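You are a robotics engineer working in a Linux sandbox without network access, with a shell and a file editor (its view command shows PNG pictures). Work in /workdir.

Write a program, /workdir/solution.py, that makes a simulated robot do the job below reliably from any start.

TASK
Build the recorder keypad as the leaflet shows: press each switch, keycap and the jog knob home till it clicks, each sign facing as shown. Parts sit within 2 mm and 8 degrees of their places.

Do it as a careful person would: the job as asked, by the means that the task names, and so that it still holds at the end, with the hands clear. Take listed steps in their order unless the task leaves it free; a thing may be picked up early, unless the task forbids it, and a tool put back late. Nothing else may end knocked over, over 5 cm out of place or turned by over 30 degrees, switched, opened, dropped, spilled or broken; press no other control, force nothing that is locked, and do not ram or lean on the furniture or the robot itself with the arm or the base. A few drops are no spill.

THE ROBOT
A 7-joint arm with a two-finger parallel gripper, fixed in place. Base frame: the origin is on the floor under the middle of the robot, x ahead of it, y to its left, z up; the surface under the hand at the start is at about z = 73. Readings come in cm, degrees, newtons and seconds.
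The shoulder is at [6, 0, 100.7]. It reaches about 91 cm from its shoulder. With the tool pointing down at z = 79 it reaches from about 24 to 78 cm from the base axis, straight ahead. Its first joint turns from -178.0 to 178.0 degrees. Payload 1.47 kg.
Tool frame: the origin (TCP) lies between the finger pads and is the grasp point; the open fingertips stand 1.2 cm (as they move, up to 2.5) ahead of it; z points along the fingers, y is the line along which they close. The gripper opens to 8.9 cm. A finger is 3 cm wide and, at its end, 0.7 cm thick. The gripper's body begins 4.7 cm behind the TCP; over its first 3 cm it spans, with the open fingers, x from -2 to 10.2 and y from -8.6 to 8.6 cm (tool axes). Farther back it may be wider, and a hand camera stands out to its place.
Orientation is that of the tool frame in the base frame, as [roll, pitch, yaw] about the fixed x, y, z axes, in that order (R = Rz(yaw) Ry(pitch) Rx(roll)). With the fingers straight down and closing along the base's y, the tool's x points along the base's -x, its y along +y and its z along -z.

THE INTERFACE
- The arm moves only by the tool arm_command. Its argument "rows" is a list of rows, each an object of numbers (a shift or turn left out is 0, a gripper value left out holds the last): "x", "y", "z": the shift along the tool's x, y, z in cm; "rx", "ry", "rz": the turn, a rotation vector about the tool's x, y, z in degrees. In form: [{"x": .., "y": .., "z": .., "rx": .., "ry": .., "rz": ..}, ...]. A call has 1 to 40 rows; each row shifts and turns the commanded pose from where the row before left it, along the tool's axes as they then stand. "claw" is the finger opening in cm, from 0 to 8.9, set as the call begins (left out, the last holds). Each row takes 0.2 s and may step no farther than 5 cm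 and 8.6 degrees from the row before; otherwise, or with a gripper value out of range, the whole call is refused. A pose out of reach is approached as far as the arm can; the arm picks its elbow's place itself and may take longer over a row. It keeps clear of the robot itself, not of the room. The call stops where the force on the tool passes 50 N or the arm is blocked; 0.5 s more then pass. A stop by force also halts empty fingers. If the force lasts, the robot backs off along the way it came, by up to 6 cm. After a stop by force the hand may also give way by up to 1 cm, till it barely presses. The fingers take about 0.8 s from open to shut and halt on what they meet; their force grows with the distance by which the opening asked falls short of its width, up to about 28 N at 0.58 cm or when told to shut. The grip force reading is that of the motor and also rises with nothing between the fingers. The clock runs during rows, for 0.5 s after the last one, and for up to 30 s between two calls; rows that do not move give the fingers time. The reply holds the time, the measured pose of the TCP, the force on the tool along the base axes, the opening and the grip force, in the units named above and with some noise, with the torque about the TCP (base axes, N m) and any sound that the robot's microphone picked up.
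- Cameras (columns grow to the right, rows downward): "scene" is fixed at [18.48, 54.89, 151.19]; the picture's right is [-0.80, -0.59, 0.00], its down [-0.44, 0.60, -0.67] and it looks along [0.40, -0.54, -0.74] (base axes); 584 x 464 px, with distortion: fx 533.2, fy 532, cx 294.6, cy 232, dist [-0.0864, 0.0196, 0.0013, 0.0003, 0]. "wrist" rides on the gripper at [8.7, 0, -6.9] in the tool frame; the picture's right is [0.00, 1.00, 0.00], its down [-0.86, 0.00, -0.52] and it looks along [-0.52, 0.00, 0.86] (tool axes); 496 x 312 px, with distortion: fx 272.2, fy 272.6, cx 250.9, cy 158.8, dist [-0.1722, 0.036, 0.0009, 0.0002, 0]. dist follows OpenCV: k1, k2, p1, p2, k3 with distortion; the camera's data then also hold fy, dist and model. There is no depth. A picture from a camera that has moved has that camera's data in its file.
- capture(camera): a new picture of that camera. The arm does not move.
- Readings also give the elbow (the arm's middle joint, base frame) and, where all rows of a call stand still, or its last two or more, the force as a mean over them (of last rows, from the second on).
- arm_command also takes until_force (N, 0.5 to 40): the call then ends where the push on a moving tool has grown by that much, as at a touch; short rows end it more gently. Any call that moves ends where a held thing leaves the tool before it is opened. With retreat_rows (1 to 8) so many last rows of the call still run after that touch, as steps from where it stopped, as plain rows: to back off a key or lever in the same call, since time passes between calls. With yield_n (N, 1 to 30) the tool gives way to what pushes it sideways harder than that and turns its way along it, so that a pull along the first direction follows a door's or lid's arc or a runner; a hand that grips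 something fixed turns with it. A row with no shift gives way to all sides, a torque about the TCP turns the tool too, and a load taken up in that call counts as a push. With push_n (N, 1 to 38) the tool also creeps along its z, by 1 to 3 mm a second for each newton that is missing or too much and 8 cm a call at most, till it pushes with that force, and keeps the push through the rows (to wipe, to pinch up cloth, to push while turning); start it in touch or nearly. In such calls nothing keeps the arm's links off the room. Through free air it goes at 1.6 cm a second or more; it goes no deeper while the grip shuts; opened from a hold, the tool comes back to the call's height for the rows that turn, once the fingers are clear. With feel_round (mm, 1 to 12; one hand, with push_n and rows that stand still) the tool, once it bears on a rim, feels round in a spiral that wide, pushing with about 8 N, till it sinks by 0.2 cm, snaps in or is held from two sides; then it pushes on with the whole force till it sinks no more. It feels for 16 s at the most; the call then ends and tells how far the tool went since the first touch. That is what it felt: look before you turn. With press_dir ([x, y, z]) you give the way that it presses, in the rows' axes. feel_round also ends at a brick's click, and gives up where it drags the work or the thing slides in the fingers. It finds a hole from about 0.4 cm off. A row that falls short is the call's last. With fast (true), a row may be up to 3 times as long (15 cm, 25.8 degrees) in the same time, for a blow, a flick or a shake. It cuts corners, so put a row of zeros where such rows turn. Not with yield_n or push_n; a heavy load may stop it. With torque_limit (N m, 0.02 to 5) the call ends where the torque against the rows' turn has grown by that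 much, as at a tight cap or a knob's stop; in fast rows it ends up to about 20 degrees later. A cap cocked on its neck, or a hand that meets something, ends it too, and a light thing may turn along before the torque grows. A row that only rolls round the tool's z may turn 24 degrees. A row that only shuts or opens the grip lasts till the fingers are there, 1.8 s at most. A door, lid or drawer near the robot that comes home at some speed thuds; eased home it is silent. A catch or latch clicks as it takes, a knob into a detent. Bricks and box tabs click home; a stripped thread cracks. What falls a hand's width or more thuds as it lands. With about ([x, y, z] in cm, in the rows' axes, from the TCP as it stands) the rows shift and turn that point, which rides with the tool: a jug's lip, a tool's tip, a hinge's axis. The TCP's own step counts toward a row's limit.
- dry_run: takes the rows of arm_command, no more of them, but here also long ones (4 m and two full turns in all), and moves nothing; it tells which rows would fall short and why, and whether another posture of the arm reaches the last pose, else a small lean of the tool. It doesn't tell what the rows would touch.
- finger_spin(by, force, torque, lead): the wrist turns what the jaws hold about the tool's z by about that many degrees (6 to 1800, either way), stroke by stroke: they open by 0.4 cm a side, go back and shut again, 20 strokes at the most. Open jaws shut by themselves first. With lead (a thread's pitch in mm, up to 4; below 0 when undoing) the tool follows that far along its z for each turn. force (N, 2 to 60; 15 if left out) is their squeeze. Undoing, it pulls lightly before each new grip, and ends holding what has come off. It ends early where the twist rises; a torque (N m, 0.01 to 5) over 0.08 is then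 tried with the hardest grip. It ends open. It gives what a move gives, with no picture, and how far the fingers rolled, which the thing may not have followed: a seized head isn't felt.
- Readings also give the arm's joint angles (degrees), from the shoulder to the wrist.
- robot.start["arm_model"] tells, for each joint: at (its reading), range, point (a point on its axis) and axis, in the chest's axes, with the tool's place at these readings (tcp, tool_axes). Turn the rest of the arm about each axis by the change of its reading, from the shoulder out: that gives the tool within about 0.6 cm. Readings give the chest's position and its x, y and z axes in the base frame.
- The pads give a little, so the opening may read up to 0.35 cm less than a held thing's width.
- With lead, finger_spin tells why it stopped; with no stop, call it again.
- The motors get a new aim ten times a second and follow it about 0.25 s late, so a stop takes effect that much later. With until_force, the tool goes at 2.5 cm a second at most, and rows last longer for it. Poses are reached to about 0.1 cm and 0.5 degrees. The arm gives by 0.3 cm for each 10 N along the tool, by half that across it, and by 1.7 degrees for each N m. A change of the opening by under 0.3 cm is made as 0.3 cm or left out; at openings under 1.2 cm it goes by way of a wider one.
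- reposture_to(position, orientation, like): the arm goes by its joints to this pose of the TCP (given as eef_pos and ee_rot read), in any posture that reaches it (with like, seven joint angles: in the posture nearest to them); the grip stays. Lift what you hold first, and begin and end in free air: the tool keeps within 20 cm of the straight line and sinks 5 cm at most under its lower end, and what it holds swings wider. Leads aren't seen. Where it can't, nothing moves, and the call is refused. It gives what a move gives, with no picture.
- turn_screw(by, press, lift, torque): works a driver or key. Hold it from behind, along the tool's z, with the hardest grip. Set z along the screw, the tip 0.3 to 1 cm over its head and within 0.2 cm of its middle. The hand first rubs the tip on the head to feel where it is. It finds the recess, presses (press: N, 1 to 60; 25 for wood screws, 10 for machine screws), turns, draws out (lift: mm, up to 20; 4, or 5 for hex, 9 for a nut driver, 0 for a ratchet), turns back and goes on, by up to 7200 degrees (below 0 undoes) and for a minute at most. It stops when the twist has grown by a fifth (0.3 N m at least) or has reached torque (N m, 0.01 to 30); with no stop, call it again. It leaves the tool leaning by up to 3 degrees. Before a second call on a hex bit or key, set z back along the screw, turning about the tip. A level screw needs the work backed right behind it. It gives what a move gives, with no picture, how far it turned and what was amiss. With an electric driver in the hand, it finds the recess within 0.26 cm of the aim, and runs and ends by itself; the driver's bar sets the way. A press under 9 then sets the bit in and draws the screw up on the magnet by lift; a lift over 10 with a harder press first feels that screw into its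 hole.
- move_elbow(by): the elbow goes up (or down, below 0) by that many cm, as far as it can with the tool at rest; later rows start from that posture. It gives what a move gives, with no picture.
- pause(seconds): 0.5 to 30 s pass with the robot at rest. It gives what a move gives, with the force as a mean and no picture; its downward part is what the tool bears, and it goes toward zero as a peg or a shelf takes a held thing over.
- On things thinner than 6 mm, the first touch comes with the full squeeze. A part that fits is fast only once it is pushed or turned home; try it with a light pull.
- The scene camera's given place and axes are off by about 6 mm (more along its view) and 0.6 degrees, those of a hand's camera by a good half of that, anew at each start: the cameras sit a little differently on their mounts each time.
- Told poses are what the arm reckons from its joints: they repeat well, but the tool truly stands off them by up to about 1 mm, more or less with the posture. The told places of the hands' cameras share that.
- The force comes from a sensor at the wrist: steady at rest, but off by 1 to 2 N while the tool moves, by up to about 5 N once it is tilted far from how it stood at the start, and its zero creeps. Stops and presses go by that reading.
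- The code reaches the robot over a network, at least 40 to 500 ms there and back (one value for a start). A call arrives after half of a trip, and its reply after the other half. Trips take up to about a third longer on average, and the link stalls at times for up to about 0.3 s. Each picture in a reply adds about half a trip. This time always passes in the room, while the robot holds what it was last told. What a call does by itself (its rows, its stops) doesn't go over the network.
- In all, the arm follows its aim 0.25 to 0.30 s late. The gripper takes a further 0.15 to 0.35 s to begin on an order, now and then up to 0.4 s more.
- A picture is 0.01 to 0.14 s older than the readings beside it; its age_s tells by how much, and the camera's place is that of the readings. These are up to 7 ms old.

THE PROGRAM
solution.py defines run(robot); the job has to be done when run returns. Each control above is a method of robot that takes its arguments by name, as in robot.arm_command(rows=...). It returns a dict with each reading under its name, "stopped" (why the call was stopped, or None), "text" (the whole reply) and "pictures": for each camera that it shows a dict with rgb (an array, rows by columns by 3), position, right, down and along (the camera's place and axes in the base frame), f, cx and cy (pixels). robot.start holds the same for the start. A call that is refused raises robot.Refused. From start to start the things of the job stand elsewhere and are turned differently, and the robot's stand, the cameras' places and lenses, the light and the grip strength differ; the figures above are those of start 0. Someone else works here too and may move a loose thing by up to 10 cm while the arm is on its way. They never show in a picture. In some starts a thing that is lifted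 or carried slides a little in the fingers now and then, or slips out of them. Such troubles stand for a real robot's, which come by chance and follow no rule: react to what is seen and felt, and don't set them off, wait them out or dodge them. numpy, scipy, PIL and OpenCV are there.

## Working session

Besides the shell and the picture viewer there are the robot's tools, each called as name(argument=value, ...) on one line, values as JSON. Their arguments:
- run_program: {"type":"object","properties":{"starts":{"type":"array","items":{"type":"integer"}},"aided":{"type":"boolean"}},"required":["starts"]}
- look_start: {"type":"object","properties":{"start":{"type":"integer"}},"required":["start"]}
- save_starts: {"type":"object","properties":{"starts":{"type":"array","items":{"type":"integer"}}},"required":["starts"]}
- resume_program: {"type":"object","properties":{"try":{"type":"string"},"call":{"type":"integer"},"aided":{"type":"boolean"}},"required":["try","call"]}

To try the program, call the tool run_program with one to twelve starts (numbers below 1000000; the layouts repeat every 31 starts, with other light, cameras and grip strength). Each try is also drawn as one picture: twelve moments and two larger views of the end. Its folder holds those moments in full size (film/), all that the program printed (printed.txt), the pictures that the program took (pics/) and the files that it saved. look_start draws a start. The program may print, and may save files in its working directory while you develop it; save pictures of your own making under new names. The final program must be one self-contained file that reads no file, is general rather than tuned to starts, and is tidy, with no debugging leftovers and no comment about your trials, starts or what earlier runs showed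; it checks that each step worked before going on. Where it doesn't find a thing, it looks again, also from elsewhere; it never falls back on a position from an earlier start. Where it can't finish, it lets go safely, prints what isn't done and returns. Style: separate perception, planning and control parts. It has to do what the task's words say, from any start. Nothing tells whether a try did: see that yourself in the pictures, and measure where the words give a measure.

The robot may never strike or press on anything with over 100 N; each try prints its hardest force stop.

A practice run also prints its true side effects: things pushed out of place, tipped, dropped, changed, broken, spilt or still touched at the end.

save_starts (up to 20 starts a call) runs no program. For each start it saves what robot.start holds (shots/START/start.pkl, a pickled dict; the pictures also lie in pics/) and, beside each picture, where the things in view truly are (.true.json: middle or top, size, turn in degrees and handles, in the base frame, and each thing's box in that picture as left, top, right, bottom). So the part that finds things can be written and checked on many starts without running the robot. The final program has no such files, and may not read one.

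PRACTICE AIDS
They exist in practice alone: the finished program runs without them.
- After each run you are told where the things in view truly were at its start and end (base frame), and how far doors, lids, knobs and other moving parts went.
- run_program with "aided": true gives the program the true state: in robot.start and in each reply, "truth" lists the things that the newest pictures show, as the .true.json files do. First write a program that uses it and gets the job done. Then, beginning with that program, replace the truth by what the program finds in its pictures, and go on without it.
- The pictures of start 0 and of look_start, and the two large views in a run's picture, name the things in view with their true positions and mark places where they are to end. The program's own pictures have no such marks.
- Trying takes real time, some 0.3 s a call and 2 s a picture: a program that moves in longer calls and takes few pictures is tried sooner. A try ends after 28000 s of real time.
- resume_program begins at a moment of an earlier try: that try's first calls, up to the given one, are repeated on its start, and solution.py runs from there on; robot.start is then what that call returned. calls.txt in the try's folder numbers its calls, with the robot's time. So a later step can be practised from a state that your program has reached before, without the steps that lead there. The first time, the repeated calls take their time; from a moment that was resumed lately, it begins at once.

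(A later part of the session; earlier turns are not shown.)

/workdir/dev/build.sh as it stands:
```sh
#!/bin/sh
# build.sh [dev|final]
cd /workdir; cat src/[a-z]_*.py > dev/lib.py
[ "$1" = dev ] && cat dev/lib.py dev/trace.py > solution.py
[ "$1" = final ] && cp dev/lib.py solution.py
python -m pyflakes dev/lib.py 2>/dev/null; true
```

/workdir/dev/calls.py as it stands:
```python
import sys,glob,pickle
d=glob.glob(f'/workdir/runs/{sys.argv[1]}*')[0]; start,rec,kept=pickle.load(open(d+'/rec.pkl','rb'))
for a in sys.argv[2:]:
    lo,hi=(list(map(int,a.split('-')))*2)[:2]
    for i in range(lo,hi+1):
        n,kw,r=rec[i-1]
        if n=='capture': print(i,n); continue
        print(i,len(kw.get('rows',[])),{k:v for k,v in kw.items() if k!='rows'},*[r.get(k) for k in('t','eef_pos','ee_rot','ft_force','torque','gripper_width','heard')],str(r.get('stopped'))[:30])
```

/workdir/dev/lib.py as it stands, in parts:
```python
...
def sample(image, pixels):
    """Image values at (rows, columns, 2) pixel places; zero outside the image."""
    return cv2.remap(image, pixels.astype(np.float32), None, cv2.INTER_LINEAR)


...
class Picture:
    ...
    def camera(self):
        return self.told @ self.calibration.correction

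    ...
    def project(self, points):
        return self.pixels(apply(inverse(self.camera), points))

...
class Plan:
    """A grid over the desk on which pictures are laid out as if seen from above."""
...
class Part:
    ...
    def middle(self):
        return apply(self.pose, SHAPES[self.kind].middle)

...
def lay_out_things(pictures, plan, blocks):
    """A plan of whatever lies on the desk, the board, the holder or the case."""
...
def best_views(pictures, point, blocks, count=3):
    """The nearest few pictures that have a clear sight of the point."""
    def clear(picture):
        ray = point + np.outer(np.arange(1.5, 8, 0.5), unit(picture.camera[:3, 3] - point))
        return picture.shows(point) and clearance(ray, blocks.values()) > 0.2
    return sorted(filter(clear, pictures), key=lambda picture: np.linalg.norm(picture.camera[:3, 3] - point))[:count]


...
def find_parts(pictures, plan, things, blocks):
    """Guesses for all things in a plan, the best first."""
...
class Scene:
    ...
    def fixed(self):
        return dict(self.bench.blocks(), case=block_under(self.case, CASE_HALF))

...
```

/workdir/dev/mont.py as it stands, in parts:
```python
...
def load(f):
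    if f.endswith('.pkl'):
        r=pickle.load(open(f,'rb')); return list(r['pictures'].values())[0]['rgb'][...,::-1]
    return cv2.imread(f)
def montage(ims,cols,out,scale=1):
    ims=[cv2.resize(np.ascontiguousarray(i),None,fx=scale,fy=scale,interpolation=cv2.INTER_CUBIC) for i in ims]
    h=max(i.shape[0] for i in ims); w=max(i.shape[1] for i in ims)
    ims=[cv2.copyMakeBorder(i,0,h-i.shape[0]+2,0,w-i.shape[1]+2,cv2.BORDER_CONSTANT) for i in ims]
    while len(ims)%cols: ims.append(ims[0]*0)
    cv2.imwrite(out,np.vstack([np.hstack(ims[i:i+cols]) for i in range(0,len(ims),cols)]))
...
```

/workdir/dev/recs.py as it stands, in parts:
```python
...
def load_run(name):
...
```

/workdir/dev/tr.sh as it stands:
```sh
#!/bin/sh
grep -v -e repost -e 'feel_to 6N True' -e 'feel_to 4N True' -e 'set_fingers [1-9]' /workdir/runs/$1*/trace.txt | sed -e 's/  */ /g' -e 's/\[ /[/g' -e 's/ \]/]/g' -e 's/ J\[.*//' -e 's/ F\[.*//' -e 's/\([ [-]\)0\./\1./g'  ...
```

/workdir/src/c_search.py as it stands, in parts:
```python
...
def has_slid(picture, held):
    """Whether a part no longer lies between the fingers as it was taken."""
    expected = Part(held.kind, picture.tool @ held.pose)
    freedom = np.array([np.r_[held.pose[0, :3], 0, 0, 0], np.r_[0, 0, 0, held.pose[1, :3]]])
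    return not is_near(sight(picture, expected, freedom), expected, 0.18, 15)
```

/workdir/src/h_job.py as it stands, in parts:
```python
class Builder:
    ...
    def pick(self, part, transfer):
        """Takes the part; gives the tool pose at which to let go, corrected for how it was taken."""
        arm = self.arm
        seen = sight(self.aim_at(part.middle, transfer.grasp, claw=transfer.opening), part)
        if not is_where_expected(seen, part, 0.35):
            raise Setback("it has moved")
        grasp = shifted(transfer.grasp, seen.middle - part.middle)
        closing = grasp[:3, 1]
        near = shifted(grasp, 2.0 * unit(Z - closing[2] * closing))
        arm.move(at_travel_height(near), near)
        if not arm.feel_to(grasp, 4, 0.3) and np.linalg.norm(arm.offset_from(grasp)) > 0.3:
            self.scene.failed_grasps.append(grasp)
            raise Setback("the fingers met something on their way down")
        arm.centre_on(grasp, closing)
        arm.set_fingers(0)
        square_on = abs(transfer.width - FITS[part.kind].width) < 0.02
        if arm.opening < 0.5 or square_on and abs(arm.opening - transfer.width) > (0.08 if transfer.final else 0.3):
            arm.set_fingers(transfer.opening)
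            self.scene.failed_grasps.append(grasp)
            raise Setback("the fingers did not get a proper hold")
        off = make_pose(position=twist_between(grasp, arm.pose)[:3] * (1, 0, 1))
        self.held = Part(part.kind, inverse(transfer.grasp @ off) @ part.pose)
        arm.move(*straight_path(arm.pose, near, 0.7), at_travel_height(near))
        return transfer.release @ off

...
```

View /workdir/runs/025_start100/film.png

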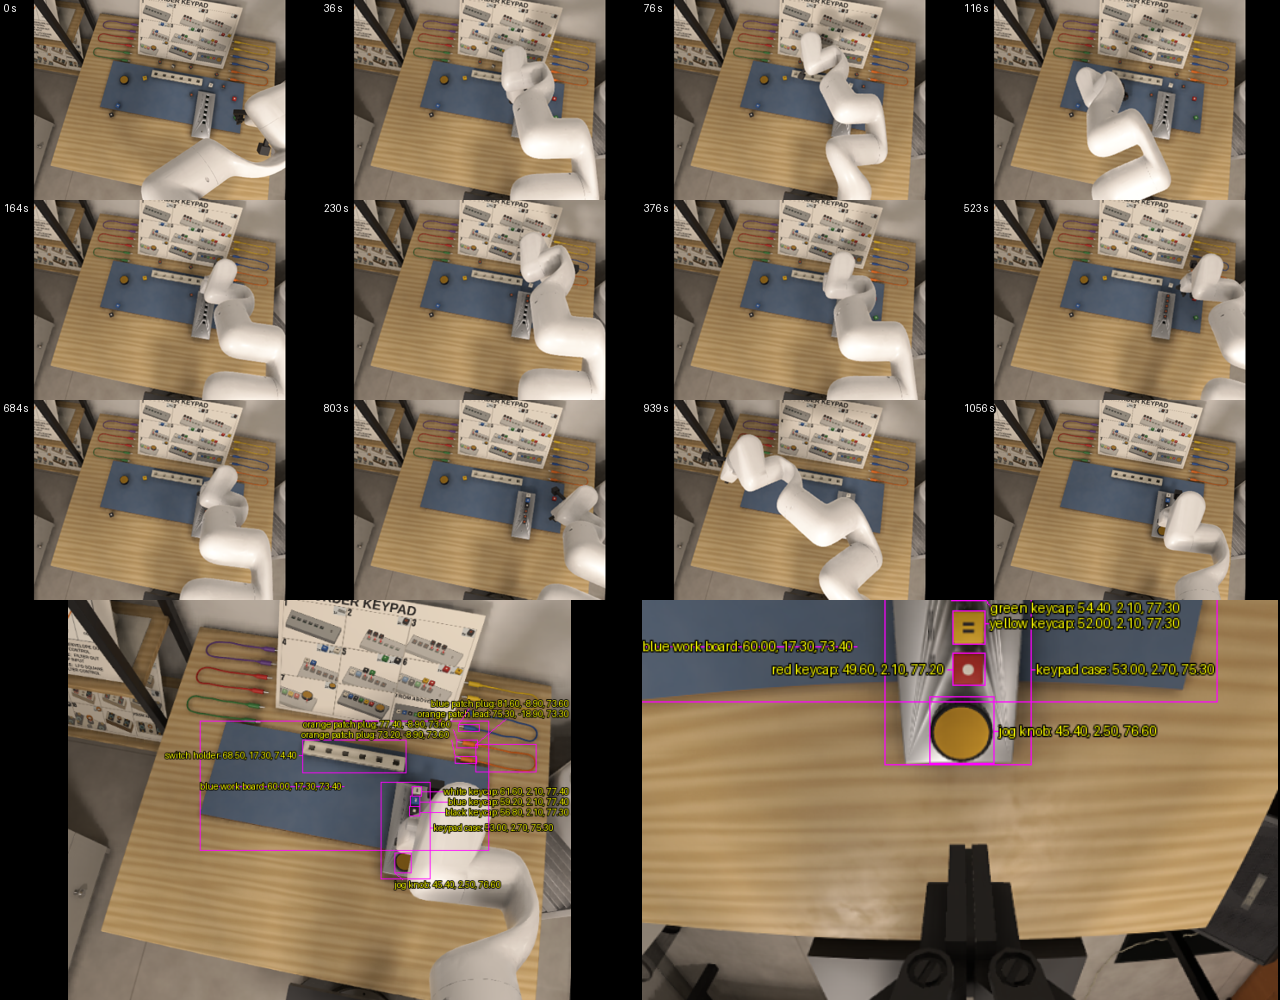

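```bash
cd /workdir && grep -n "take_stock\|confirm . None\|HAND" runs/025*/trace.txt | cut -c1-330; python dev/calls.py 025 452-458 | cut -c1-400
```

```text
15:[38 50s p16]   take_stock kno[63. 41.]31.4 whi[68.  1.]10.6 blu[50. 41.]9.7 gre[ 55. -12.]9.6 red[ 63. -10.]8.9 yel[66. 32.]8.7 bla[61.  9.]4.4 swi[75. 20.]6.1 swi[75. 12.]5.8 swi[74. -1.]5.7 swi[75. 27.]5.4 swi[68. -5.]4.5 5s
46:[88 139s p28]   sight HAND d[-0.01 -0.    0.  ] a3.2 s1.08 | err[0.01 0.   0.01] y0 T2 [78.6, 80.7] 
64:[120 191s p33]   sight HAND d[ 0.03  0.   -0.  ] a6.5 s1.10 | err[ 0.09 -0.01  0.05] y0 T1 [78.7, 80.7] 
76:[138 218s p36]   confirm 2 None | err[ 5.84  3.55 -0.86] y-84 T0 [73.8, 75.8] 
77:[140 220s p37]   confirm 3 None | err[ 5.84  3.55 -0.86] y-84 T0 [73.8, 75.8] 
81:[159 241s p45]   take_stock kno[63. 41.]31.9 whi[68.  1.]10.6 blu[50. 41.]9.7 gre[ 55. -12.]9.5 red[ 63. -10.]8.9 yel[66. 32.]8.6 bla[68. -5.]4.3 swi[74.  6.]5.9 swi[61.  9.]5.6 swi[75. 27.]4.4 6s
114:[215 347s p57]   sight HAND d[0.06 0.   0.  ] a5.3 s1.08 | err[-0.02  0.   -0.11] y-89 T2 [78.9, 81.0] 
131:[244 390s p62]   sight HAND d[-0.03 -0.   -0.  ] a2.5 s1.13 | err[ 0.02 -0.03  0.03] y90 T0 [78.7, 80.7] 
159:[292 468s p70]   sight HAND d[-0.04 -0.   -0.  ] a2.6 s1.26 | err[-0.1  -0.03 -0.13] y-89 T0 [79.0, 81.0] 
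173:[322 508s p79]   take_stock kno[63. 41.]30.8 whi[68.  1.]10.9 gre[ 55. -12.]9.5 red[ 63. -10.]9.1 blu[50. 41.]9.0 yel[66. 32.]8.7 bla[46. 43.]6.8 swi[68. -5.]5.9 4s
180:[334 532s p83]   sight HAND d[ 0.05 -0.   -0.  ] a5.5 s1.36 | err[ 0.05  0.03 -0.01] y-90 T1 [78.8, 80.9] 
199:[362 574s p88]   sight HAND d[-0.06  0.   -0.  ] a0.2 s1.03 | err[-0.1   0.03 -0.08] y180 T1 [79.5, 80.6] 
217:[394 625s p93]   sight HAND d[-0.18 -0.   -0.  ] a2.8 s1.21 | err[-0.15 -0.   -0.16] y-180 T1 [79.4, 80.5] 
223:[416 656s p101]   take_stock kno[63. 41.]29.8 gre[ 55. -12.]9.7 red[ 63. -10.]8.8 yel[66. 32.]8.7 blu[56. 14.]8.6 bla[46. 43.]7.5 4s
230:[430 680s p105]   sight HAND d[-0.04  0.    0.  ] a0.6 s1.09 | err[-0.08  0.06 -0.16] y180 T1 [79.6, 80.7] 
250:[471 737s p117]   take_stock kno[63. 41.]31.6 gre[ 55. -12.]9.9 red[ 63. -10.]8.8 yel[66. 32.]8.7 bla[46. 43.]7.0 5s
257:[483 767s p121]   sight HAND d[ 0.02 -0.   -0.  ] a3.4 s1.08 | err[-0.06  0.07 -0.  ] y0 T1 [79.5, 80.7] 
274:[514 810s p126]   sight HAND d[-0.12 -0.    0.  ] a0.7 s1.14 | err[-0.15 -0.02 -0.2 ] y-180 T1 [79.7, 80.8] 
291:[547 859s p131]   sight HAND d[ 0.1 -0.   0. ] a5.5 s1.06 | err[ 0.02 -0.01  0.09] y0 T1 [79.6, 80.7] 
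308:[572 896s p136]   sight HAND d[-0.08  0.    0.  ] a2.1 s1.24 | err[-0.04 -0.   -0.08] y-91 T1 [79.8, 81.0] 
329:[614 954s p148]   take_stock kno[63. 41.]31.0 3s
339:[641 995s p159]   take_stock kno[63. 41.]29.4 4s
346:[654 1025s p163]   sight HAND d[-0.05  0.   -0.  ] a2.3 s1.26 | err[-0.08  0.01 -0.05] y-165 T2 [79.8, 81.4] 
452 7 {'until_force': 4} 715.4 [45.23, 42.82, 75.82] [179.9, 0.0, 32.6] [0.2, 0.0, -0.2] [0.0, 0.05, 0.01] 2.69 None None
453 1 {'claw': 0.0} 716.9 [45.23, 42.82, 75.85] [179.9, 0.0, 32.6] [0.0, -0.2, -0.4] [0.04, 0.03, 0.01] 1.81 None None
454 6 {} 719.1 [45.19, 42.89, 82.24] [179.9, 0.0, 32.1] [0.1, 0.0, -0.6] [0.02, 0.03, 0.0] 0.0 None stopped in row 6: the held thi
455 1 {} 720.0 [45.19, 42.89, 82.22] [179.9, 0.0, 32.1] [0.2, -0.1, -0.5] [0.01, 0.04, 0.0] 0.0 None None
456 12 {'claw': 0} 723.3 [65.13, 50.37, 90.5] [179.9, -30.9, 90.0] [0.6, -0.3, -0.3] [0.08, 0.09, 0.04] 0.0 None None
457 capture
458 5 {'claw': 0} 725.2 [65.01, 39.75, 90.38] [-179.7, -31.3, 90.2] [0.2, -0.4, -0.4] [0.1, 0.06, 0.02] 0.0 None None
```

```bash
cd /workdir && cat dev/recs.py; cat tmp/v30.py; cat dev/mont.py
```

```text
from parts import *
def load_rec(name):
    d=glob.glob(f'/workdir/runs/{name}*')[0]; start,rec,kept=pickle.load(open(d+'/rec.pkl','rb'))
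    F=sorted(glob.glob(d+'/pics/*_wrist.png'),key=lambda f:int(f.split('/')[-1].split('_')[0]))[1:]
    for f,r in zip(F,[r for n,_,r in rec if n=='capture']): r['pictures']['wrist']['rgb']=cv2.imread(f)[...,::-1].copy()
    return start,rec,kept
def load_run(name):
    start,rec,kept=load_rec(name); caps=[]; last=start
    for n,kw,r in rec:
        if n=='capture': caps.append((r['pictures']['wrist'],make_pose(Rotation.from_euler('xyz',last['ee_rot'],degrees=True).as_matrix(),last['eef_pos']),last['gripper_width'],r.get('truth',[])))
        elif isinstance(r,dict): last=r
    for k in kept:
        C=Calibration(*k['cal']); cs=caps[k['last']-k['n']:k['last']]
        if 'tools' in k: cs=[c for c in caps[:k['last']] if any(np.allclose(c[1],t) for t in k['tools'])]
        k['pics']=[Picture(*c[:3],C) for c in cs]; k['truth']=cs[-1][3]; k['run']=name
        if 'bench' in k:
            B=Bench.__new__(Bench); B.board,B.holder,B.leaflet=k['bench']; S=Scene(B,k['case']); S.steps_done=k['done']
        k['scene']=S
    return start,rec,kept,caps
import sys; sys.path[:0]=['/workdir/dev']
from recs import *
ims=[]; start,rec,kept,caps=load_run(sys.argv[1]); want=dict(a.split(':') for a in sys.argv[2:]); case=None
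for k in kept:
    if k['name']=='sight' and k['hand'] and str(k['last']) in want:
        S=k['scene']; P=k['pics'][0]; S.steps_done=n=int(want[str(k['last'])]); S.case=S.case if case is None else case; S.follow_case(P,STEPS[n][1]); case=S.case
        c=P.project(apply(S.case,STEPS[n][1])).round().astype(int); sc=3; o=np.array([c[0]-50,max(0,c[1]-60)])
        im=cv2.resize((1.3*P.rgb).clip(0,255).astype(np.uint8)[o[1]:o[1]+120,o[0]:o[0]+100],None,fx=sc,fy=sc,interpolation=cv2.INTER_CUBIC)[...,::-1].copy()
        E=case_edges(n); pts,seen,_,_=measure_edges(P,S.case,E,2.5)
        for Q,col in ((P.project(apply(S.case,E[:,:3])),(255,0,255)),(seen,(0,255,0))):
            for q in Q: cv2.circle(im,tuple((((q-o+.5)*sc-.5)*16).astype(int).tolist()),20,col,-1,cv2.LINE_AA,4)
        ims.append(im); print(apply(S.case,STEPS[n][1]),P.camera[:3,3])
montage(ims,5,'tmp/m.png')
import sys, pickle, cv2, numpy as np
def load(f):
    if f.endswith('.pkl'):
        r=pickle.load(open(f,'rb')); return list(r['pictures'].values())[0]['rgb'][...,::-1]
    return cv2.imread(f)
def montage(ims,cols,out,scale=1):
    ims=[cv2.resize(np.ascontiguousarray(i),None,fx=scale,fy=scale,interpolation=cv2.INTER_CUBIC) for i in ims]
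    h=max(i.shape[0] for i in ims); w=max(i.shape[1] for i in ims)
    ims=[cv2.copyMakeBorder(i,0,h-i.shape[0]+2,0,w-i.shape[1]+2,cv2.BORDER_CONSTANT) for i in ims]
    while len(ims)%cols: ims.append(ims[0]*0)
    cv2.imwrite(out,np.vstack([np.hstack(ims[i:i+cols]) for i in range(0,len(ims),cols)]))
if __name__=='__main__':
    montage([load(f) for f in sys.argv[3:]],int(sys.argv[1]),'/workdir/tmp/m.png',float(sys.argv[2]))
```

```bash
cd /workdir && cat > tmp/v40.py <<'EOF'
import sys; sys.path[:0]=['/workdir/dev']
from recs import *
start,rec,kept,caps=load_run(sys.argv[1]); xy=np.array([float(a) for a in sys.argv[2:4]]); N=int(sys.argv[4]); ims=[]
for k in [k for k in kept if k['name']=='take_stock'][:N]:
    S=k['scene']; P=k['pics']; plan=Plan(); fixed=S.fixed(); things=lay_out_things(P,plan,fixed)
    G=find_parts(P,plan,things,fixed)
    print(k['last'],' '.join(f'{p.kind[:3]}{p.middle[:2].round()}{p.score:.1f}' for p in G))
    pt=np.r_[xy,73.7]
    for v in best_views(P,pt,fixed):
        c=v.project(pt); print('  view',c.round(),np.linalg.norm(v.camera[:3,3]-pt).round())
        g=np.stack(np.meshgrid(np.arange(-40,40,.4),np.arange(-40,40,.4)),-1)+c
        ims.append(sample(v.rgb,g).astype(np.uint8)[...,::-1])
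    i=np.linalg.norm(plan.xy-xy,axis=-1)<1; print('  things',things[i].max(),things[i].mean())
montage(ims,6,'tmp/m.png')
EOF
python tmp/v40.py 025 45.5 43.1 4
```

```text
16 kno[63. 41.]31.4 whi[68.  1.]10.6 blu[50. 41.]9.7 gre[ 55. -12.]9.6 red[ 63. -10.]8.9 yel[66. 32.]8.7 swi[68.  1.]6.5 swi[75. 20.]6.1 swi[75. 12.]5.9 swi[74. -1.]5.7 swi[61.  9.]5.4 swi[75. 27.]5.3 swi[68. -5.]4.5 bla[61.  9.]4.4 bla[68. -5.]3.8 whi[74. 20.]2.6 bla[75. 27.]2.4 bla[74. -1.]2.0 bla[76. 12.]2.0 whi[ 64. -11.]0.8 swi[ 63. -10.]0.7 whi[ 55. -12.]0.5 swi[ 55. -12.]0.5
  things 0.9999984 0.15056793
45 kno[63. 41.]31.9 whi[68.  1.]10.6 blu[50. 41.]9.7 gre[ 55. -12.]9.5 red[ 63. -10.]8.9 yel[66. 32.]8.6 swi[68.  1.]6.5 swi[74.  6.]5.9 swi[61.  9.]5.6 swi[68. -5.]4.9 swi[75. 27.]4.4 bla[68. -5.]4.3 bla[61.  9.]4.2 whi[75.  6.]3.2 swi[59.  2.]2.5 swi[62.  2.]2.5 whi[93.  4.]2.4 whi[93.  4.]2.4 bla[75. 27.]1.6 bla[75.  7.]1.5 whi[94. 36.]1.4 swi[ 63. -11.]0.8 whi[ 63. -10.]0.7 bla[59.  2.]0.6
  things 0.0 0.0
79 kno[63. 41.]30.8 whi[68.  1.]10.9 gre[ 55. -12.]9.5 red[ 63. -10.]9.1 blu[50. 41.]9.0 yel[66. 32.]8.7 bla[46. 43.]6.8 swi[68.  1.]6.3 swi[68. -5.]5.9 swi[46. 43.]5.7 bla[68. -5.]4.2 swi[52.  2.]3.3 swi[62.  2.]2.5 bla[61.  2.]2.2 swi[57.  2.]1.8 swi[54.  2.]1.8 swi[59.  2.]1.5 bla[59.  2.]1.4 bla[52.  2.]1.2 bla[57.  2.]1.0 whi[ 63. -10.]0.8 red[81. 58.]0.7 swi[ 63. -10.]0.7 whi[ 55. -12.]0.6 swi[ 55. -12.]0.5
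  view [328. 213.] 29.0
  view [374. 229.] 31.0
  things 0.99999934 0.94248325
101 kno[63. 41.]29.8 gre[ 55. -12.]9.7 yel[62. 41.]9.2 red[ 63. -10.]8.8 yel[66. 32.]8.7 blu[56. 14.]8.6 bla[46. 43.]7.5 swi[45. 43.]6.5 swi[52.  2.]3.7 swi[54.  2.]2.8 swi[50.  2.]2.5 swi[59.  2.]2.5 swi[57.  2.]2.3 bla[55.  2.]1.3 whi[45. 43.]1.2 bla[50.  2.]1.0 bla[59.  2.]0.8 whi[ 63. -10.]0.8 swi[ 63. -10.]0.8 whi[ 55. -12.]0.6 swi[ 55. -12.]0.5
  view [ 82. 165.] 30.0
  view [86. 58.] 31.0
  view [ 86. 269.] 32.0
  things 0.9999995 0.98259836
```

View /workdir/tmp/m.png

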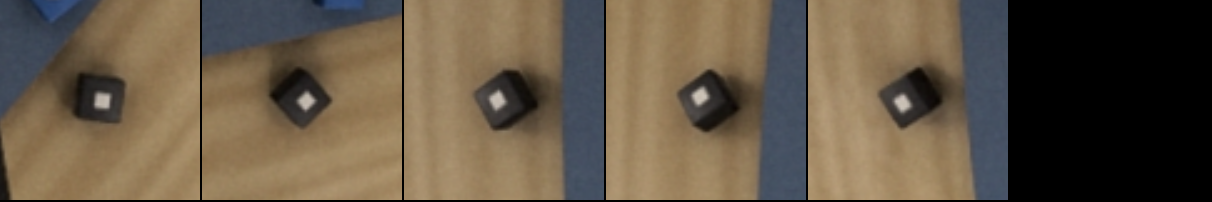

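```bash
cd /workdir && cat > tmp/ed.py <<'EOF'
def sub(path, old, new):
    path='/workdir/src/'+path; s = open(path).read()
    assert s.count(old) == 1, (path, old, s.count(old))
    open(path, 'w').write(s.replace(old, new))
EOF
python - <<'EOF'
import sys; sys.path.insert(0,'tmp')
from ed import sub
sub('h_job.py','abs(arm.opening - transfer.width) > (0.08 if transfer.final else 0.3)','abs(arm.opening / transfer.width - 1) > (0.05 if transfer.final else 0.2)')
sub('c_search.py','expected, 0.18, 15)','expected, 0.25, 15)')
EOF
sh dev/build.sh dev
```

```text
(no output)
```

run_program(starts=[114,110], aided=true)

```text
start 114: the program ran to its end; ended at 1353 s after 697 calls; force stops 0; side effects: none; picture: runs/026_start114/film.png
truly, at the start (base frame, cm): keypad case middle [59.0, 12.3, 75.4], turned -90.0 degrees; key switch middle [73.7, 23.2, 73.8], turned -103.0 degrees; key switch middle [75.6, 32.8, 73.9], turned 65.0 degrees; key switch middle [74.9, 6.1, 73.9], turned -73.0 degrees; key switch middle [69.3, -0.9, 74.8], turned 154.0 degrees; key switch middle [69.3, 28.8, 74.8], turned 132.0 degrees; key switch middle [76.4, 19.8, 73.8], turned 180.0 degrees; white keycap middle [74.5, -6.3, 73.5], turned 54.0 degrees; blue keycap middle [51.0, -0.9, 74.3], turned 175.0 degrees; black keycap middle [64.4, 38.2, 74.3], turned -177.0 degrees; green keycap middle [55.2, -17.9, 74.3], turned 179.0 degrees; yellow keycap middle [61.6, 34.1, 74.3], turned 71.0 degrees; red keycap middle [67.9, -9.8, 74.3], turned 125.0 degrees; jog knob middle [53.5, 35.2, 74.5], turned -70.0 degrees; blue work board middle [60.0, 12.3, 73.4], turned -90.0 degrees; switch holder middle [68.5, 12.3, 74.4], turned -90.0 degrees
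truly, at the end (base frame, cm): keypad case middle [59.0, 12.3, 75.4], turned -90.0 degrees; key switch middle [59.6, 8.9, 76.2], turned 0.0 degrees; white keycap middle [59.6, 20.9, 77.4], turned -90.0 degrees; blue keycap middle [59.6, 18.5, 77.4], turned -90.0 degrees; black keycap middle [59.6, 16.1, 77.4], turned -180.0 degrees; green keycap middle [59.6, 13.7, 77.4], turned -90.0 degrees; yellow keycap middle [59.6, 11.3, 77.4], turned 90.0 degrees; red keycap middle [59.6, 8.9, 77.4], turned 179.0 degrees; jog knob middle [59.2, 4.7, 76.8], turned -59.0 degrees; blue work board middle [60.0, 12.3, 73.4], turned -90.0 degrees; switch holder middle [68.5, 12.3, 74.4], turned -90.0 degrees; orange patch plug middle [73.2, -13.9, 73.6], turned 180.0 degrees; keypad leaflet middle [87.5, 12.3, 86.3], turned -90.0 degrees; orange patch plug middle [77.4, -13.9, 73.6], turned -180.0 degrees; blue patch plug middle [81.6, -13.9, 73.6], turned 180.0 degrees; blue patch plug middle [85.8, -13.9, 73.6], turned -180.0 degrees
switch 2: the fingers met something on their way down; looking again
switch 2: it is not where it was seen; looking again
blue keycap: it does not sit straight; looking again
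The keypad is built: all 13 parts clicked home.

start 110: the program ran to its end; ended at 933 s after 589 calls; force stops 0; side effects: none; picture: runs/026_start110/film.png
truly, at the start (base frame, cm): keypad case middle [59.0, 12.3, 75.4], turned -90.0 degrees; key switch middle [76.8, 15.0, 74.0], turned 1.0 degrees; key switch middle [75.6, 32.6, 73.9], turned -24.0 degrees; key switch middle [74.0, 22.7, 74.0], turned -81.0 degrees; key switch middle [66.4, 28.4, 74.8], turned 132.0 degrees; key switch middle [65.4, 9.9, 74.8], turned 99.0 degrees; key switch middle [74.7, 1.3, 74.0], turned -102.0 degrees; white keycap middle [73.2, 4.9, 73.9], turned 29.0 degrees; blue keycap middle [44.1, 0.4, 73.5], turned 108.0 degrees; black keycap middle [59.4, 31.4, 74.3], turned 158.0 degrees; green keycap middle [44.6, -11.0, 73.5], turned 17.0 degrees; yellow keycap middle [64.4, -0.8, 74.3], turned -159.0 degrees; red keycap middle [58.3, -6.4, 74.3], turned -55.0 degrees; jog knob middle [54.3, 37.6, 74.5], turned -66.0 degrees; blue work board middle [60.0, 12.3, 73.4], turned -90.0 degrees; switch holder middle [68.5, 12.3, 74.4], turned -90.0 degrees
truly, at the end (base frame, cm): keypad case middle [59.0, 12.3, 75.4], turned -90.0 degrees; key switch middle [59.6, 8.9, 76.2], turned -90.0 degrees; white keycap middle [59.6, 20.9, 77.4], turned -89.0 degrees; blue keycap middle [59.6, 18.5, 77.4], turned -89.0 degrees; black keycap middle [59.6, 16.1, 77.4], turned 179.0 degrees; green keycap middle [59.6, 13.7, 77.4], turned -89.0 degrees; yellow keycap middle [59.6, 11.3, 77.4], turned -90.0 degrees; red keycap middle [59.6, 8.9, 77.4], turned 0.0 degrees; jog knob middle [59.2, 4.7, 76.8], turned -65.0 degrees; blue work board middle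 [60.0, 12.3, 73.4], turned -90.0 degrees; switch holder middle [68.5, 12.3, 74.4], turned -90.0 degrees; orange patch plug middle [73.2, -13.9, 73.6], turned 180.0 degrees; keypad leaflet middle [87.4, 11.6, 86.3], turned -89.0 degrees; orange patch plug middle [77.4, -13.9, 73.6], turned -180.0 degrees; blue patch plug middle [81.6, -13.9, 73.6], turned 180.0 degrees; blue patch plug middle [85.8, -13.9, 73.6], turned -180.0 degrees
switch 1: the fingers met something on their way down; looking again
The keypad is built: all 13 parts clicked home.
```

```bash
cd /workdir && sh dev/ts.sh 026_start114; sh dev/ts.sh 026_start110
```

```text
 stock kno32.3 whi10.7 gre9.6 blu9.4 red9.1 bla9.0 yel8.9 swi6.6 swi4.8 swi4.6 swi4.5 swi4.2 swi3.6 6s
38 61s p16 swi1: C3(T90r s5.6)T90 sta(h106>106 60>30 o2.46) sta(h167>106 10>10 o2.46) S(.01,1,1.9) g1.55 f2=-.53
57 113s p20 swi1: C3(T90r s6.7)T90 sta(h106>100 60>30 o2.46) S(.05,0,2.3) g1.55 f2=-.41
77 152s p24 swi1: C2(T0r s6.3)T0 fit(h10>90 0>0 o2.46) S(.01,0,2.8) g1.55 H(.11,5,1.1) case.89 case1.00 <-3,1,25> <-6,5,-4> S(.13,0,1.4) f2=-.58 snap@14
103 201s p29 swi2: C3(T150r s7.2)T150 sta(h17>79 20>20 o2.46) S(.01,1,2.6) g1.55 f2=-.4
120 237s p33 swi2: C3(T150r s7.4)T150 sta(h-94>-94 60>30 o2.46) sta(h-94>-94 60>30 o2.46) sta(h-94>-94 60>30 o2.46) sta(h-104>-94 60>30 o2.46) sta(h-104>-94 60>30 o2.46) sta(h79>76 0>60 o2.46) S(.02,0,3.1) g1.55 f2=-.29
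138 270s p37 swi2: C3(T90r s6.9)T90 sta(h-104>-91 60>30 o2.46) S(.03,0,2.3) f4=-.25 <53,-1,25> SETBACK the fingers met something on their way down stock kno28.3 whi10.1 gre9.6 bla8.9 red8.8 blu8.6 yel8.3 swi6.4 swi4.9 swi4.3 swi4.2 swi3.6 9s
167 320s p49 swi2: C2(None)T90 C3(None)T90 SETBACK it is not where it was seen stock kno31.8 red9.3 bla9.2 gre9.2 blu9.0 yel8.7 whi7.6 swi6.6 swi5.5 swi5.5 swi4.4 swi3.7 5s
190 364s p60 swi2: C3(T90r s7.1)T90 sta(h-106>-79 60>30 o2.46) S(.02,0,2.7) g1.6 f2=-.52
211 414s p64 swi2: C2(T0r s5.7)T0 fit(h12>90 0>0 o2.46) S(.03,0,2.8) g1.55 H(.04,3,1.2) case.90 case.93 <-7,-3,20> <-8,5,-6> S(.14,0,1.3) f2=-.57 snap@14
241 469s p69 swi3: C2(T0r s5.0)T0 fit(h42>90 0>0 o2.46) S(.05,0,3.3) g1.55 H(.15,5,1.1) case.93 case.93 <-4,2,13> S(.09,0,1.4) f2=-.4 snap@14
265 513s p74 swi4: C2(T0r s6.9)T0 sta(h64>94 10>10 o2.46) S(.02,2,1.4) g1.6 f2=-.48
282 548s p77 swi4: C2(T0r s6.2)T0 fit(h3>90 0>0 o2.46) S(.06,0,3.0) g1.55 H(.18,5,1.3) case.96 case1.00 <-4,1,33> <-7,7,7> S(.16,0,1.4) f2=-.47 snap@14
317 610s p82 swi5: C3(T90r s5.4)T90 sta(h-74>-64 60>30 o2.46) sta(h-180>106 10>10 o2.46) S(.04,0,1.5) f4=-.19 <-6,-3,19> g1.55 f2=-.53
335 648s p86 swi5: C3(T90r s6.2)T90 sta(h-75>100 60>30 o2.46) S(.02,0,2.0) g1.55 f2=-.54
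353 690s p90 swi5: C2(T0r s5.7)T0 fit(h10>90 0>0 o2.46) S(.01,0,3.1) g1.55 H(.06,5,1.6) case.93 case1.00 <-5,3,18> <-6,8,-4> S(.11,0,1.3) f2=-.56 snap@14
381 742s p95 swi6: C3(T150r s5.7)T150 sta(h64>106 20>20 o2.46) S(.00,0,2.1) g1.55 f2=-.34
400 780s p99 swi6: C3(T150r s7.0)T150 sta(h100>100 60>30 o2.46) sta(h-70>100 60>30 o2.46) sta(h-70>100 60>30 o2.46) sta(h-80>100 60>30 o2.46) sta(h-80>100 60>30 o2.46) sta(h106>100 0>60 o2.46) S(.04,1,3.0) g1.6 f2=-.22
419 818s p103 swi6: C3(T90r s6.3)T90 sta(h-82>-64 60>30 o2.46) S(.02,1,2.3) g1.55 f2=-.53
436 858s p107 swi6: C2(T0r s5.8)T0 fit(h26>90 0>0 o2.46) S(.06,0,3.1) g1.55 H(.06,3,2.2) case.96 case.75 <-5,4,8> S(.09,0,1.5) f2=-.43 snap@14
461 904s p112 whi: C2(T0r s10.5)T0 fit(h-126>90 0>0 o2.70) S(.02,0,2.0) g1.81 H(.09,12,1.0) case.83 case1.00 <0,7,1> S(.07,0,1.7) f2=-.46 snap@18
492 968s p117 blu: C2(T0r s9.6)T0 fit(h-6>90 0>0 o2.70) S(.02,0,2.9) g1.81 H(.05,4,0.9) case.86 case1.00 <4,2,11> S(.04,0,1.0) SETBACK it does not sit straight stock kno31.7 gre9.7 yel9.0 bla9.0 blu8.7 red8.5 5s
530 1028s p130 blu: C3(T0r s7.2)T0 fit(h74>-90 0>0 o2.70) S(.02,0,1.7) g1.81 H(.03,4,1.4) case.94 case1.00 <-1,4,20> <4,-5,-5> S(.12,0,1.7) f2=-.53 snap@18
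558 1089s p136 bla: C2(T0r s9.0)T0 fit(h94>90 0>0 o2.70) S(.03,1,2.8) g1.83 H(.13,0,1.1) case.91 case1.00 <1,4,-14> S(.08,0,2.1) f2=-.59 snap@14
584 1140s p141 gre: C2(T0r s10.4)T0 fit(h-0>90 0>0 o2.70) S(.03,0,1.9) g1.81 H(.02,1,0.9) case.96 case.97 <-3,5,-12> S(.07,0,2.0) f2=-.58 snap@18
614 1196s p146 yel: C2(T0r s9.5)T0 fit(h71>90 0>0 o2.70) S(.02,1,2.3) g1.81 H(.06,5,1.1) case.97 case1.00 <2,5,2> S(.08,0,1.9) f2=-.44 snap@18
642 1247s p151 red: C2(T0r s9.9)T0 fit(h36>90 0>0 o2.70) S(.05,0,3.3) g1.81 H(.06,1,1.5) case1.00 case.90 <-3,6,-1> S(.12,0,2.1) f2=-.48 snap@18
667 1294s p156 jog: C2(T0r s27.1)T0 fit(h78>90 0>0 o5.10) S(.04,2,2.1) g4.12 H(.00,2,0.9) case1.00 case.00 <6,4,78> <6,10,2> S(.09,0,2.1) f2=-.49 snap@18
 stock kno31.8 yel8.9 bla8.6 red8.6 whi8.5 gre7.9 blu7.6 swi5.4 swi4.5 swi4.4 swi4.1 swi3.2 swi2.9 5s
38 46s p16 swi1: C3(T30r s5.5)T30 sta(h-1>-64 20>50 o2.46) S(.02,1,1.5) f4=-.68 <30,-8,68> SETBACK the fingers met something on their way down stock kno30.5 whi9.7 yel8.8 red8.4 bla8.2 gre7.4 blu7.0 swi5.3 swi5.2 swi4.8 swi4.6 swi3.6 swi3.5 7s
65 90s p28 swi1: C3(T30r s5.9)T33 sta(h178>106 20>20 o2.46) S(.01,1,1.6) g1.58 f2=-.52
83 135s p32 swi1: C3(T90r s7.0)T90 sta(h107>112 60>30 o2.46) S(.03,2,2.1) g1.55 f2=-.39
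104 169s p36 swi1: C2(T0r s6.1)T0 fit(h22>90 0>0 o2.46) S(.02,0,3.1) g1.55 H(.07,8,1.1) case.85 case.67 <-1,6,-1> S(.12,0,1.3) f2=-.53 snap@14
132 211s p41 swi2: C2(T0r s5.5)T0 fit(h78>90 0>0 o2.46) S(.06,0,2.3) g1.55 H(.07,6,1.1) case.86 case.74 <-2,-3,22> <-5,4,-6> S(.07,0,1.4) f2=-.56 snap@18
164 257s p46 swi3: C2(T0r s5.9)T0 fit(h42>90 0>0 o2.46) S(.01,1,3.0) g1.55 H(.08,5,1.2) case.90 case.74 <-3,0,22> <-3,5,-2> S(.15,0,1.4) f2=-.54 snap@18
193 301s p51 swi4: C3(T0r s4.3)T0 sta(h8>-64 10>10 o2.46) S(.02,1,1.4) g1.55 f2=-.51
211 334s p55 swi4: C2(T0r s5.8)T0 fit(h25>90 0>0 o2.46) S(.09,1,2.8) g1.55 H(.04,4,1.5) case.90 case.70 <-4,4,10> S(.14,0,1.4) f2=-.42 snap@18
240 377s p60 swi5: C3(T150r s5.0)T150 sta(h-114>-64 20>20 o2.46) S(.03,0,1.9) g1.55 f2=-.42
258 413s p64 swi5: C3(T150r s6.2)T150 sta(h-70>-70 60>30 o2.46) sta(h-70>-70 60>30 o2.46) sta(h-80>-70 60>30 o2.46) sta(h-80>-70 60>30 o2.46) sta(h117>100 0>60 o2.46) S(.03,1,3.2) g1.58 f2=-.25
277 448s p68 swi5: C3(T90r s6.5)T90 sta(h-79>-64 60>30 o2.46) S(.03,1,2.4) g1.55 f2=-.49
294 482s p72 swi5: C2(T0r s5.4)T0 fit(h26>90 0>0 o2.46) S(.02,1,3.1) g1.55 H(.08,6,1.4) case.89 case.81 <-3,3,0> S(.11,0,1.4) f2=-.53 snap@18
322 524s p77 swi6: C2(T0r s5.4)T0 sta(h99>106 10>10 o2.46) S(.06,0,1.8) g1.55 f2=-.63
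338 549s p80 swi6: C2(T0r s6.2)T0 fit(h106>90 0>0 o2.46) S(.01,1,3.3) g1.55 H(.10,8,1.4) case1.00 case.75 <1,2,34> <3,6,11> S(.11,0,1.6) f2=-.41 snap@14
368 591s p85 whi: C3(T23 s10.2)T30 sta(h-155>-64 24>6 o2.70) S(.05,1,1.8) g1.85 f2=-.63
386 626s p89 whi: C2(T0r s10.7)T0 fit(h-63>90 0>0 o2.70) S(.01,1,1.9) g1.82 H(.10,8,1.0) case.81 case1.00 <-1,5,-4> S(.11,0,1.7) f2=-.47 snap@18
411 665s p94 blu: C2(T0r s9.0)T0 fit(h-72>90 0>0 o2.70) S(.01,0,2.7) g1.82 H(.05,3,1.0) case.81 case.97 <1,7,3> S(.09,0,1.8) f2=-.4 snap@18
436 708s p99 bla: C2(T0r s9.7)T0 fit(h68>90 0>0 o2.70) S(.03,1,2.6) g1.82 H(.09,0,1.2) case.88 case.97 <1,-4,-6> S(.05,0,2.3) f2=-.52 snap@18
464 747s p104 gre: C2(T0r s9.8)T0 fit(h17>-90 0>0 o2.70) S(.02,1,2.2) g1.82 H(.06,3,1.5) case.89 case.96 <-3,-3,-3> S(.09,0,1.9) f2=-.5 snap@18
496 795s p109 yel: C2(T0r s8.8)T0 fit(h21>90 0>0 o2.70) S(.01,1,2.2) g1.82 H(.00,7,1.1) case.94 case1.00 <2,5,-12> S(.07,0,1.7) f2=-.56 snap@18
528 842s p114 red: C2(T0r s9.8)T0 fit(h35>90 0>0 o2.70) S(.02,1,3.3) g1.82 H(.02,2,1.0) case.99 case.90 <1,6,-3> S(.09,0,2.1) f2=-.49 snap@18
555 881s p119 jog: C2(T0r s31.0)T0 fit(h89>90 0>0 o5.10) S(.09,5,2.4) g4.16 H(.07,1,0.9) case1.00 case.00 <1,8,10> S(.08,0,1.6) f2=-.42 snap@22
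```

```bash
cd /workdir && python - <<'EOF'
import json,glob
for f in glob.glob('shots/17/pics/*scene*.true.json'):
    d=json.load(open(f)); T=d if isinstance(d,list) else d.get('things',d)
    for t in T:
        if 'leaflet' in t['name'] or 'switch' in t['name']: print(t)
EOF
sh dev/tr.sh 026_start114 | awk -F'[[ ]' '$2>=138 && $2<=196' | cut -c1-260; python dev/calls.py 026_start114 146-150 | cut -c1-200;  python dev/calls.py 026_start110 45-49 | cut -c1-200; sh dev/tr.sh 026_start110 | awk -F'[[ ]' '$2>=36 && $2<=80' | cut -c1-260
```

```text
{'name': 'key switch', 'centre': [76.8, 14.9, 74.0], 'size': [1.6, 1.6, 2.0], 'yaw': 1.0, 'tilt': 30, 'foot_top_z': [72.7, 75.3], 'box': [186, 235, 199, 245]}
{'name': 'key switch', 'centre': [75.6, 32.6, 73.9], 'size': [1.6, 1.6, 2.0], 'yaw': -24.0, 'tilt': 150, 'foot_top_z': [72.7, 75.2], 'box': [122, 299, 137, 311]}
{'name': 'key switch', 'centre': [74.0, 22.7, 74.0], 'size': [1.6, 1.6, 2.0], 'yaw': -81.0, 'tilt': 0, 'foot_top_z': [73.0, 75.0], 'box': [171, 264, 183, 277]}
{'name': 'key switch', 'centre': [66.4, 28.4, 74.8], 'size': [1.6, 1.6, 2.0], 'yaw': 132.0, 'tilt': 0, 'foot_top_z': [73.8, 75.8], 'box': [185, 301, 196, 313]}
{'name': 'key switch', 'centre': [65.4, 9.9, 74.8], 'size': [1.6, 1.6, 2.0], 'yaw': 99.0, 'tilt': 0, 'foot_top_z': [73.8, 75.8], 'box': [255, 235, 266, 247]}
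{'name': 'key switch', 'centre': [74.7, 1.3, 74.0], 'size': [1.6, 1.6, 2.0], 'yaw': -102.0, 'tilt': 0, 'foot_top_z': [73.0, 75.0], 'box': [239, 198, 250, 208]}
{'name': 'switch holder', 'centre': [68.5, 12.3, 74.4], 'size': [24.0, 3.4, 1.2], 'yaw': -90.0, 'tilt': 0, 'foot_top_z': [73.8, 75.0], 'box': [188, 204, 281, 293]}
[138 270s p37] ATTEMPT switch 2
[142 276s p39] confirm 2 switch[55.25 -7.76 74.61] y-14 T90r s6.7 | err[-.05 .04 .01] y-14 T90 [73.8, 75.4] 
[144 279s p40] confirm 3 switch[55.25 -7.78 74.58] y-109 T90r s6.9 | err[-.05 .02 -.02] y-14 T90 [73.8, 75.4] 
[144 279s p40] plan_fitting None 
[144 279s p40] plan_staging h-104>-91 lean60>30 w1.56 o2.46 in[-.2 . 3.58] T>0 at[59.67 -7.61] 
[146 288s p41] sight d[.01 .02 .02] a0.3 s2.32 | err[-.07 . -.02] y-14 T90 [73.8, 75.4] 
[148 293s p41] feel_to 4N False e[.53 -.01 -.25]
[148 293s p41] offset_from [.53 -.01 .25] 
[148 293s p41] SETBACK the fingers met something on their way down
[167 320s p49] fit_edges 8 [58.96 12.32 76.02] y-90.0 T0.2 d[-.02 .06 .02] share .98 
[167 320s p49] take_stock kno[53. 35.]28.3 whi[74. -6.]10.1 gre[55. -18.]9.6 bla[64. 38.]8.9 red[68. -10.]8.8 blu[51. -1.]8.6 yel[62. 34.]8.3 swi[55. -8.]6.4 swi[76. 20.]4.9 swi[76. 33.]4.3 swi[69. 29.]4.2 swi[69. -1.]3.6 9s
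[167 320s p49] ATTEMPT switch 2
[171 337s p51] confirm 2 None | err[-6.57 -1.53 .16] y-16 T90 [73.8, 75.4] 
[173 340s p52] confirm 3 None | err[-6.57 -1.53 .16] y-16 T90 [73.8, 75.4] 
[173 340s p52] SETBACK it is not where it was seen
[190 364s p60] fit_edges 8 [58.95 12.3 76.04] y-90.0 T0.3 d[. .05 .04] share 1.00 
[190 364s p60] take_stock kno[53. 35.]31.8 red[68. -10.]9.3 bla[64. 38.]9.2 gre[55. -18.]9.2 blu[51. -1.]9.0 yel[62. 34.]8.7 whi[74. -6.]7.6 swi[62. -6.]6.6 swi[69. 29.]5.5 swi[69. -1.]5.5 swi[76. 20.]4.4 swi[76. 33.]3.7 5s
[190 364s p60] ATTEMPT switch 2
[194 377s p62] confirm 2 switch[61.68 -6.33 74.61] y104 T90r s7.1 | err[-.12 -.03 .01] y-16 T90 [73.8, 75.4] 
[196 380s p63] confirm 3 switch[61.69 -6.32 74.58] y164 T90r s7.1 | err[-.11 -.02 -.02] y-16 T90 [73.8, 75.4] 
[196 380s p63] plan_fitting None 
[196 380s p63] plan_staging h-106>-79 lean60>30 w1.56 o2.46 in[-.2 . 3.58] T>0 at[44.17 2.05] 
146 capture
147 5 {} 290.4 [55.78, -5.87, 78.6] [180.0, -60.1, -104.5] [0.3, -0.5, 0.3] [0.08, 0.04, -0.05] 2.56 None None
148 7 {'until_force': 4} 292.9 [55.72, -5.91, 77.12] [179.9, -59.9, -104.3] [-0.4, -0.3, 0.4] [0.07, 0.01, 0.01] 2.56 None stopped in row 7: the force on
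149 3 {} 294.4 [55.68, -5.85, 82.34] [179.9, -60.0, -104.2] [0.8, -0.4, 0.1] [0.06, 0.08, -0.12] 2.56 None None
150 3 {} 296.0 [55.73, -5.85, 87.32] [180.0, -60.0, -104.3] [-0.4, -0.1, 0.3] [0.06, -0.01, 0.03] 2.56 None None
45 15 {'claw': np.float64(2.460000000000003)} 67.8 [70.89, 14.99, 82.64] [179.8, -19.9, -1.1] [0.0, -0.2, 0.2] [0.03, 0.01, 0.02] 2.48 None None
46 capture
47 6 {} 70.1 [76.21, 14.97, 78.5] [179.8, -19.9, -1.1] [0.1, 0.3, 0.4] [-0.04, 0.03, 0.0] 2.48 None None
48 7 {'until_force': 4} 72.1 [76.28, 15.05, 77.28] [-179.7, -20.0, -1.3] [-0.3, 0.0, 0.5] [0.01, -0.02, 0.02] 2.48 None stopped in row 7: the force on
49 3 {} 73.4 [76.19, 15.05, 82.64] [-179.7, -20.0, -1.3] [0.1, 0.2, 0.1] [-0.03, 0.04, 0.0] 2.48 None None
[38 46s p16] fit_edges 9 [58.86 12.21 76.22] y-89.8 T0.4 d[.19 -.22 -.01] share .98 
[38 46s p16] fit_edges 10 [58.93 12.27 75.93] y-89.9 T0.1 d[-.06 .07 -.31] share .98 
[38 46s p16] fit_edges 11 [58.93 12.3 75.96] y-89.9 T0.2 d[-.03 .01 -.28] share .98 
[38 46s p16] fit_edges 12 [58.94 12.31 76.] y-89.9 T0.5 d[-.01 .01 -.25] share .99 
[38 46s p16] fit_edges 13 [58.94 12.31 75.99] y-89.9 T0.5 d[. -.01 -.25] share .98 
[38 46s p16] fit_edges 14 [58.94 12.31 76.] y-89.9 T0.4 d[-. -. -.24] share .98 
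[38 46s p16] fit_edges 14 [58.94 12.31 75.99] y-89.9 T0.5 d[-. -. -.01] share .98 
[38 46s p16] fit_edges 10 [60.02 12.29 73.8] y-90.0 T0.0 d[.01 -.08 -.] share .66 
[38 46s p16] fit_edges 10 [68.42 12.27 75.] y-90.0 T0.0 d[.03 .22 -.] share 1.00 
[38 46s p16] fit_edges 10 [77.74 11.4 73.] y0.9 T0.0 d[-.06 -. .] share .97 
[38 46s p16] take_stock kno[54. 38.]31.8 yel[64. -1.]8.9 bla[59. 32.]8.6 red[58. -6.]8.6 whi[73. 5.]8.5 gre[45. -11.]7.9 blu[44. .]7.6 swi[77. 15.]5.4 swi[66. 28.]4.5 swi[74. 23.]4.4 swi[75. 1.]4.1 swi[76. 33.]3.2 swi[66. 10.]2.9 5s
[38 46s p16] ATTEMPT switch 1
[42 58s p18] confirm 2 switch[76.77 14.91 74.04] y179 T30r s5.5 | err[-.03 -.09 .04] y1 T30 [72.7, 75.3] 
[44 63s p19] confirm 3 switch[76.78 14.94 73.99] y-91 T30r s5.5 | err[-.02 -.06 -.01] y1 T30 [72.7, 75.3] 
[44 63s p19] plan_fitting None 
[44 63s p19] plan_staging h-1>-64 lean20>50 w1.56 o2.46 in[-1.12 . 3.23] T>0 at[42.56 15.89] 
[46 68s p20] sight d[. -.02 .] a0.8 s1.53 | err[-.02 -.04 -.01] y1 T30 [72.7, 75.3] 
[48 72s p20] feel_to 4N False e[.3 -.08 -.68]
[48 72s p20] offset_from [.3 -.08 .68] 
[48 72s p20] SETBACK the fingers met something on their way down
[65 90s p28] fit_edges 8 [58.94 12.34 76.03] y-90.0 T0.9 d[-.04 .03 .03] share .96 
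[65 90s p28] take_stock kno[54. 37.]30.5 whi[73. 5.]9.7 yel[64. -1.]8.8 red[58. -6.]8.4 bla[59. 31.]8.2 gre[44. -11.]7.4 blu[44. .]7.0 swi[77. 15.]5.3 swi[75. 1.]5.2 swi[66. 28.]4.8 swi[65. 10.]4.6 swi[76. 33.]3.6 swi[74. 23.]3.5 7s
[65 90s p28] ATTEMPT switch 1
[69 102s p30] confirm 2 switch[76.83 15.02 73.97] y178 T30r s6.1 | err[-.07 .02 -.03] y1 T33 [72.7, 75.3] 
[71 105s p31] confirm 3 switch[76.83 14.99 74.01] y-92 T30r s5.9 | err[-.07 -.01 .01] y1 T33 [72.7, 75.3] 
[71 105s p31] plan_fitting None 
[71 105s p31] plan_staging h178>106 lean20>20 w1.56 o2.46 in[.52 . 2.99] T>30 at[43.05 15.31] 
[73 115s p32] sight d[.01 -. -.] a1.4 s1.57 | err[-.08 -.02 .01] y1 T33 [72.7, 75.3] 
[77 121s p32] set_fingers .00>1.58
```

```bash
cd /workdir && python - <<'EOF'
import pickle,glob,numpy as np
for d in sorted(glob.glob('runs/02[1-9]*')):
    try: start,rec,kept=pickle.load(open(d+'/rec.pkl','rb'))
    except Exception as e: continue
    for i,(n,kw,r) in enumerate(rec):
        if n=='arm_command' and kw.get('until_force')==4 and len(kw['rows'])==7 and r.get('stopped'):
            print(d,i+1,r['t']-rec[i-1][2]['t'],r['text'][:700].replace('\n',' | ')); print()
EOF
```

```text
runs/026_start110 48 2.0 t: 72.1 | eef_pos: [76.28, 15.05, 77.28] | ee_rot: [-179.7, -20.0, -1.3] | ft_force: [-0.3, 0.0, 0.5] | torque: [0.01, -0.02, 0.02] | gripper_width: 2.48 | finger_force: 0.0 | joint angles: [3.2, 51.4, 12.4, 80.9, -26.1, 30.8, 31.1] | elbow: [31.99, 2.6, 114.98] | joints allow a turn about the tool's z of: [180.0, -220.0] | chest position: [-0.01, -0.02, 100.7] | chest axes: [[1.0, 0.0, 0.0], [0.0, 1.0, 0.0], [0.0, 0.0, 1.0]] | stopped in row 7: the force on the tool changed by as much as was asked; the commanded pose now lies on the row's line, as far along as the tool got

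runs/026_start114 148 2.5 t: 292.9 | eef_pos: [55.72, -5.91, 77.12] | ee_rot: [179.9, -59.9, -104.3] | ft_force: [-0.4, -0.3, 0.4] | torque: [0.07, 0.01, 0.01] | gripper_width: 2.56 | finger_force: 0.0 | joint angles: [41.7, 51.9, -34.0, 98.6, -27.2, 69.0, 133.7] | elbow: [27.19, 14.9, 115.31] | joints allow a turn about the tool's z of: [90.0, -330.0] | chest position: [0.0, 0.0, 100.71] | chest axes: [[1.0, 0.0, 0.0], [0.0, 1.0, 0.0], [0.0, 0.0, 1.0]] | stopped in row 7: the force on the tool changed by as much as was asked; the commanded pose now lies on the row's line, as far along as the tool got
```

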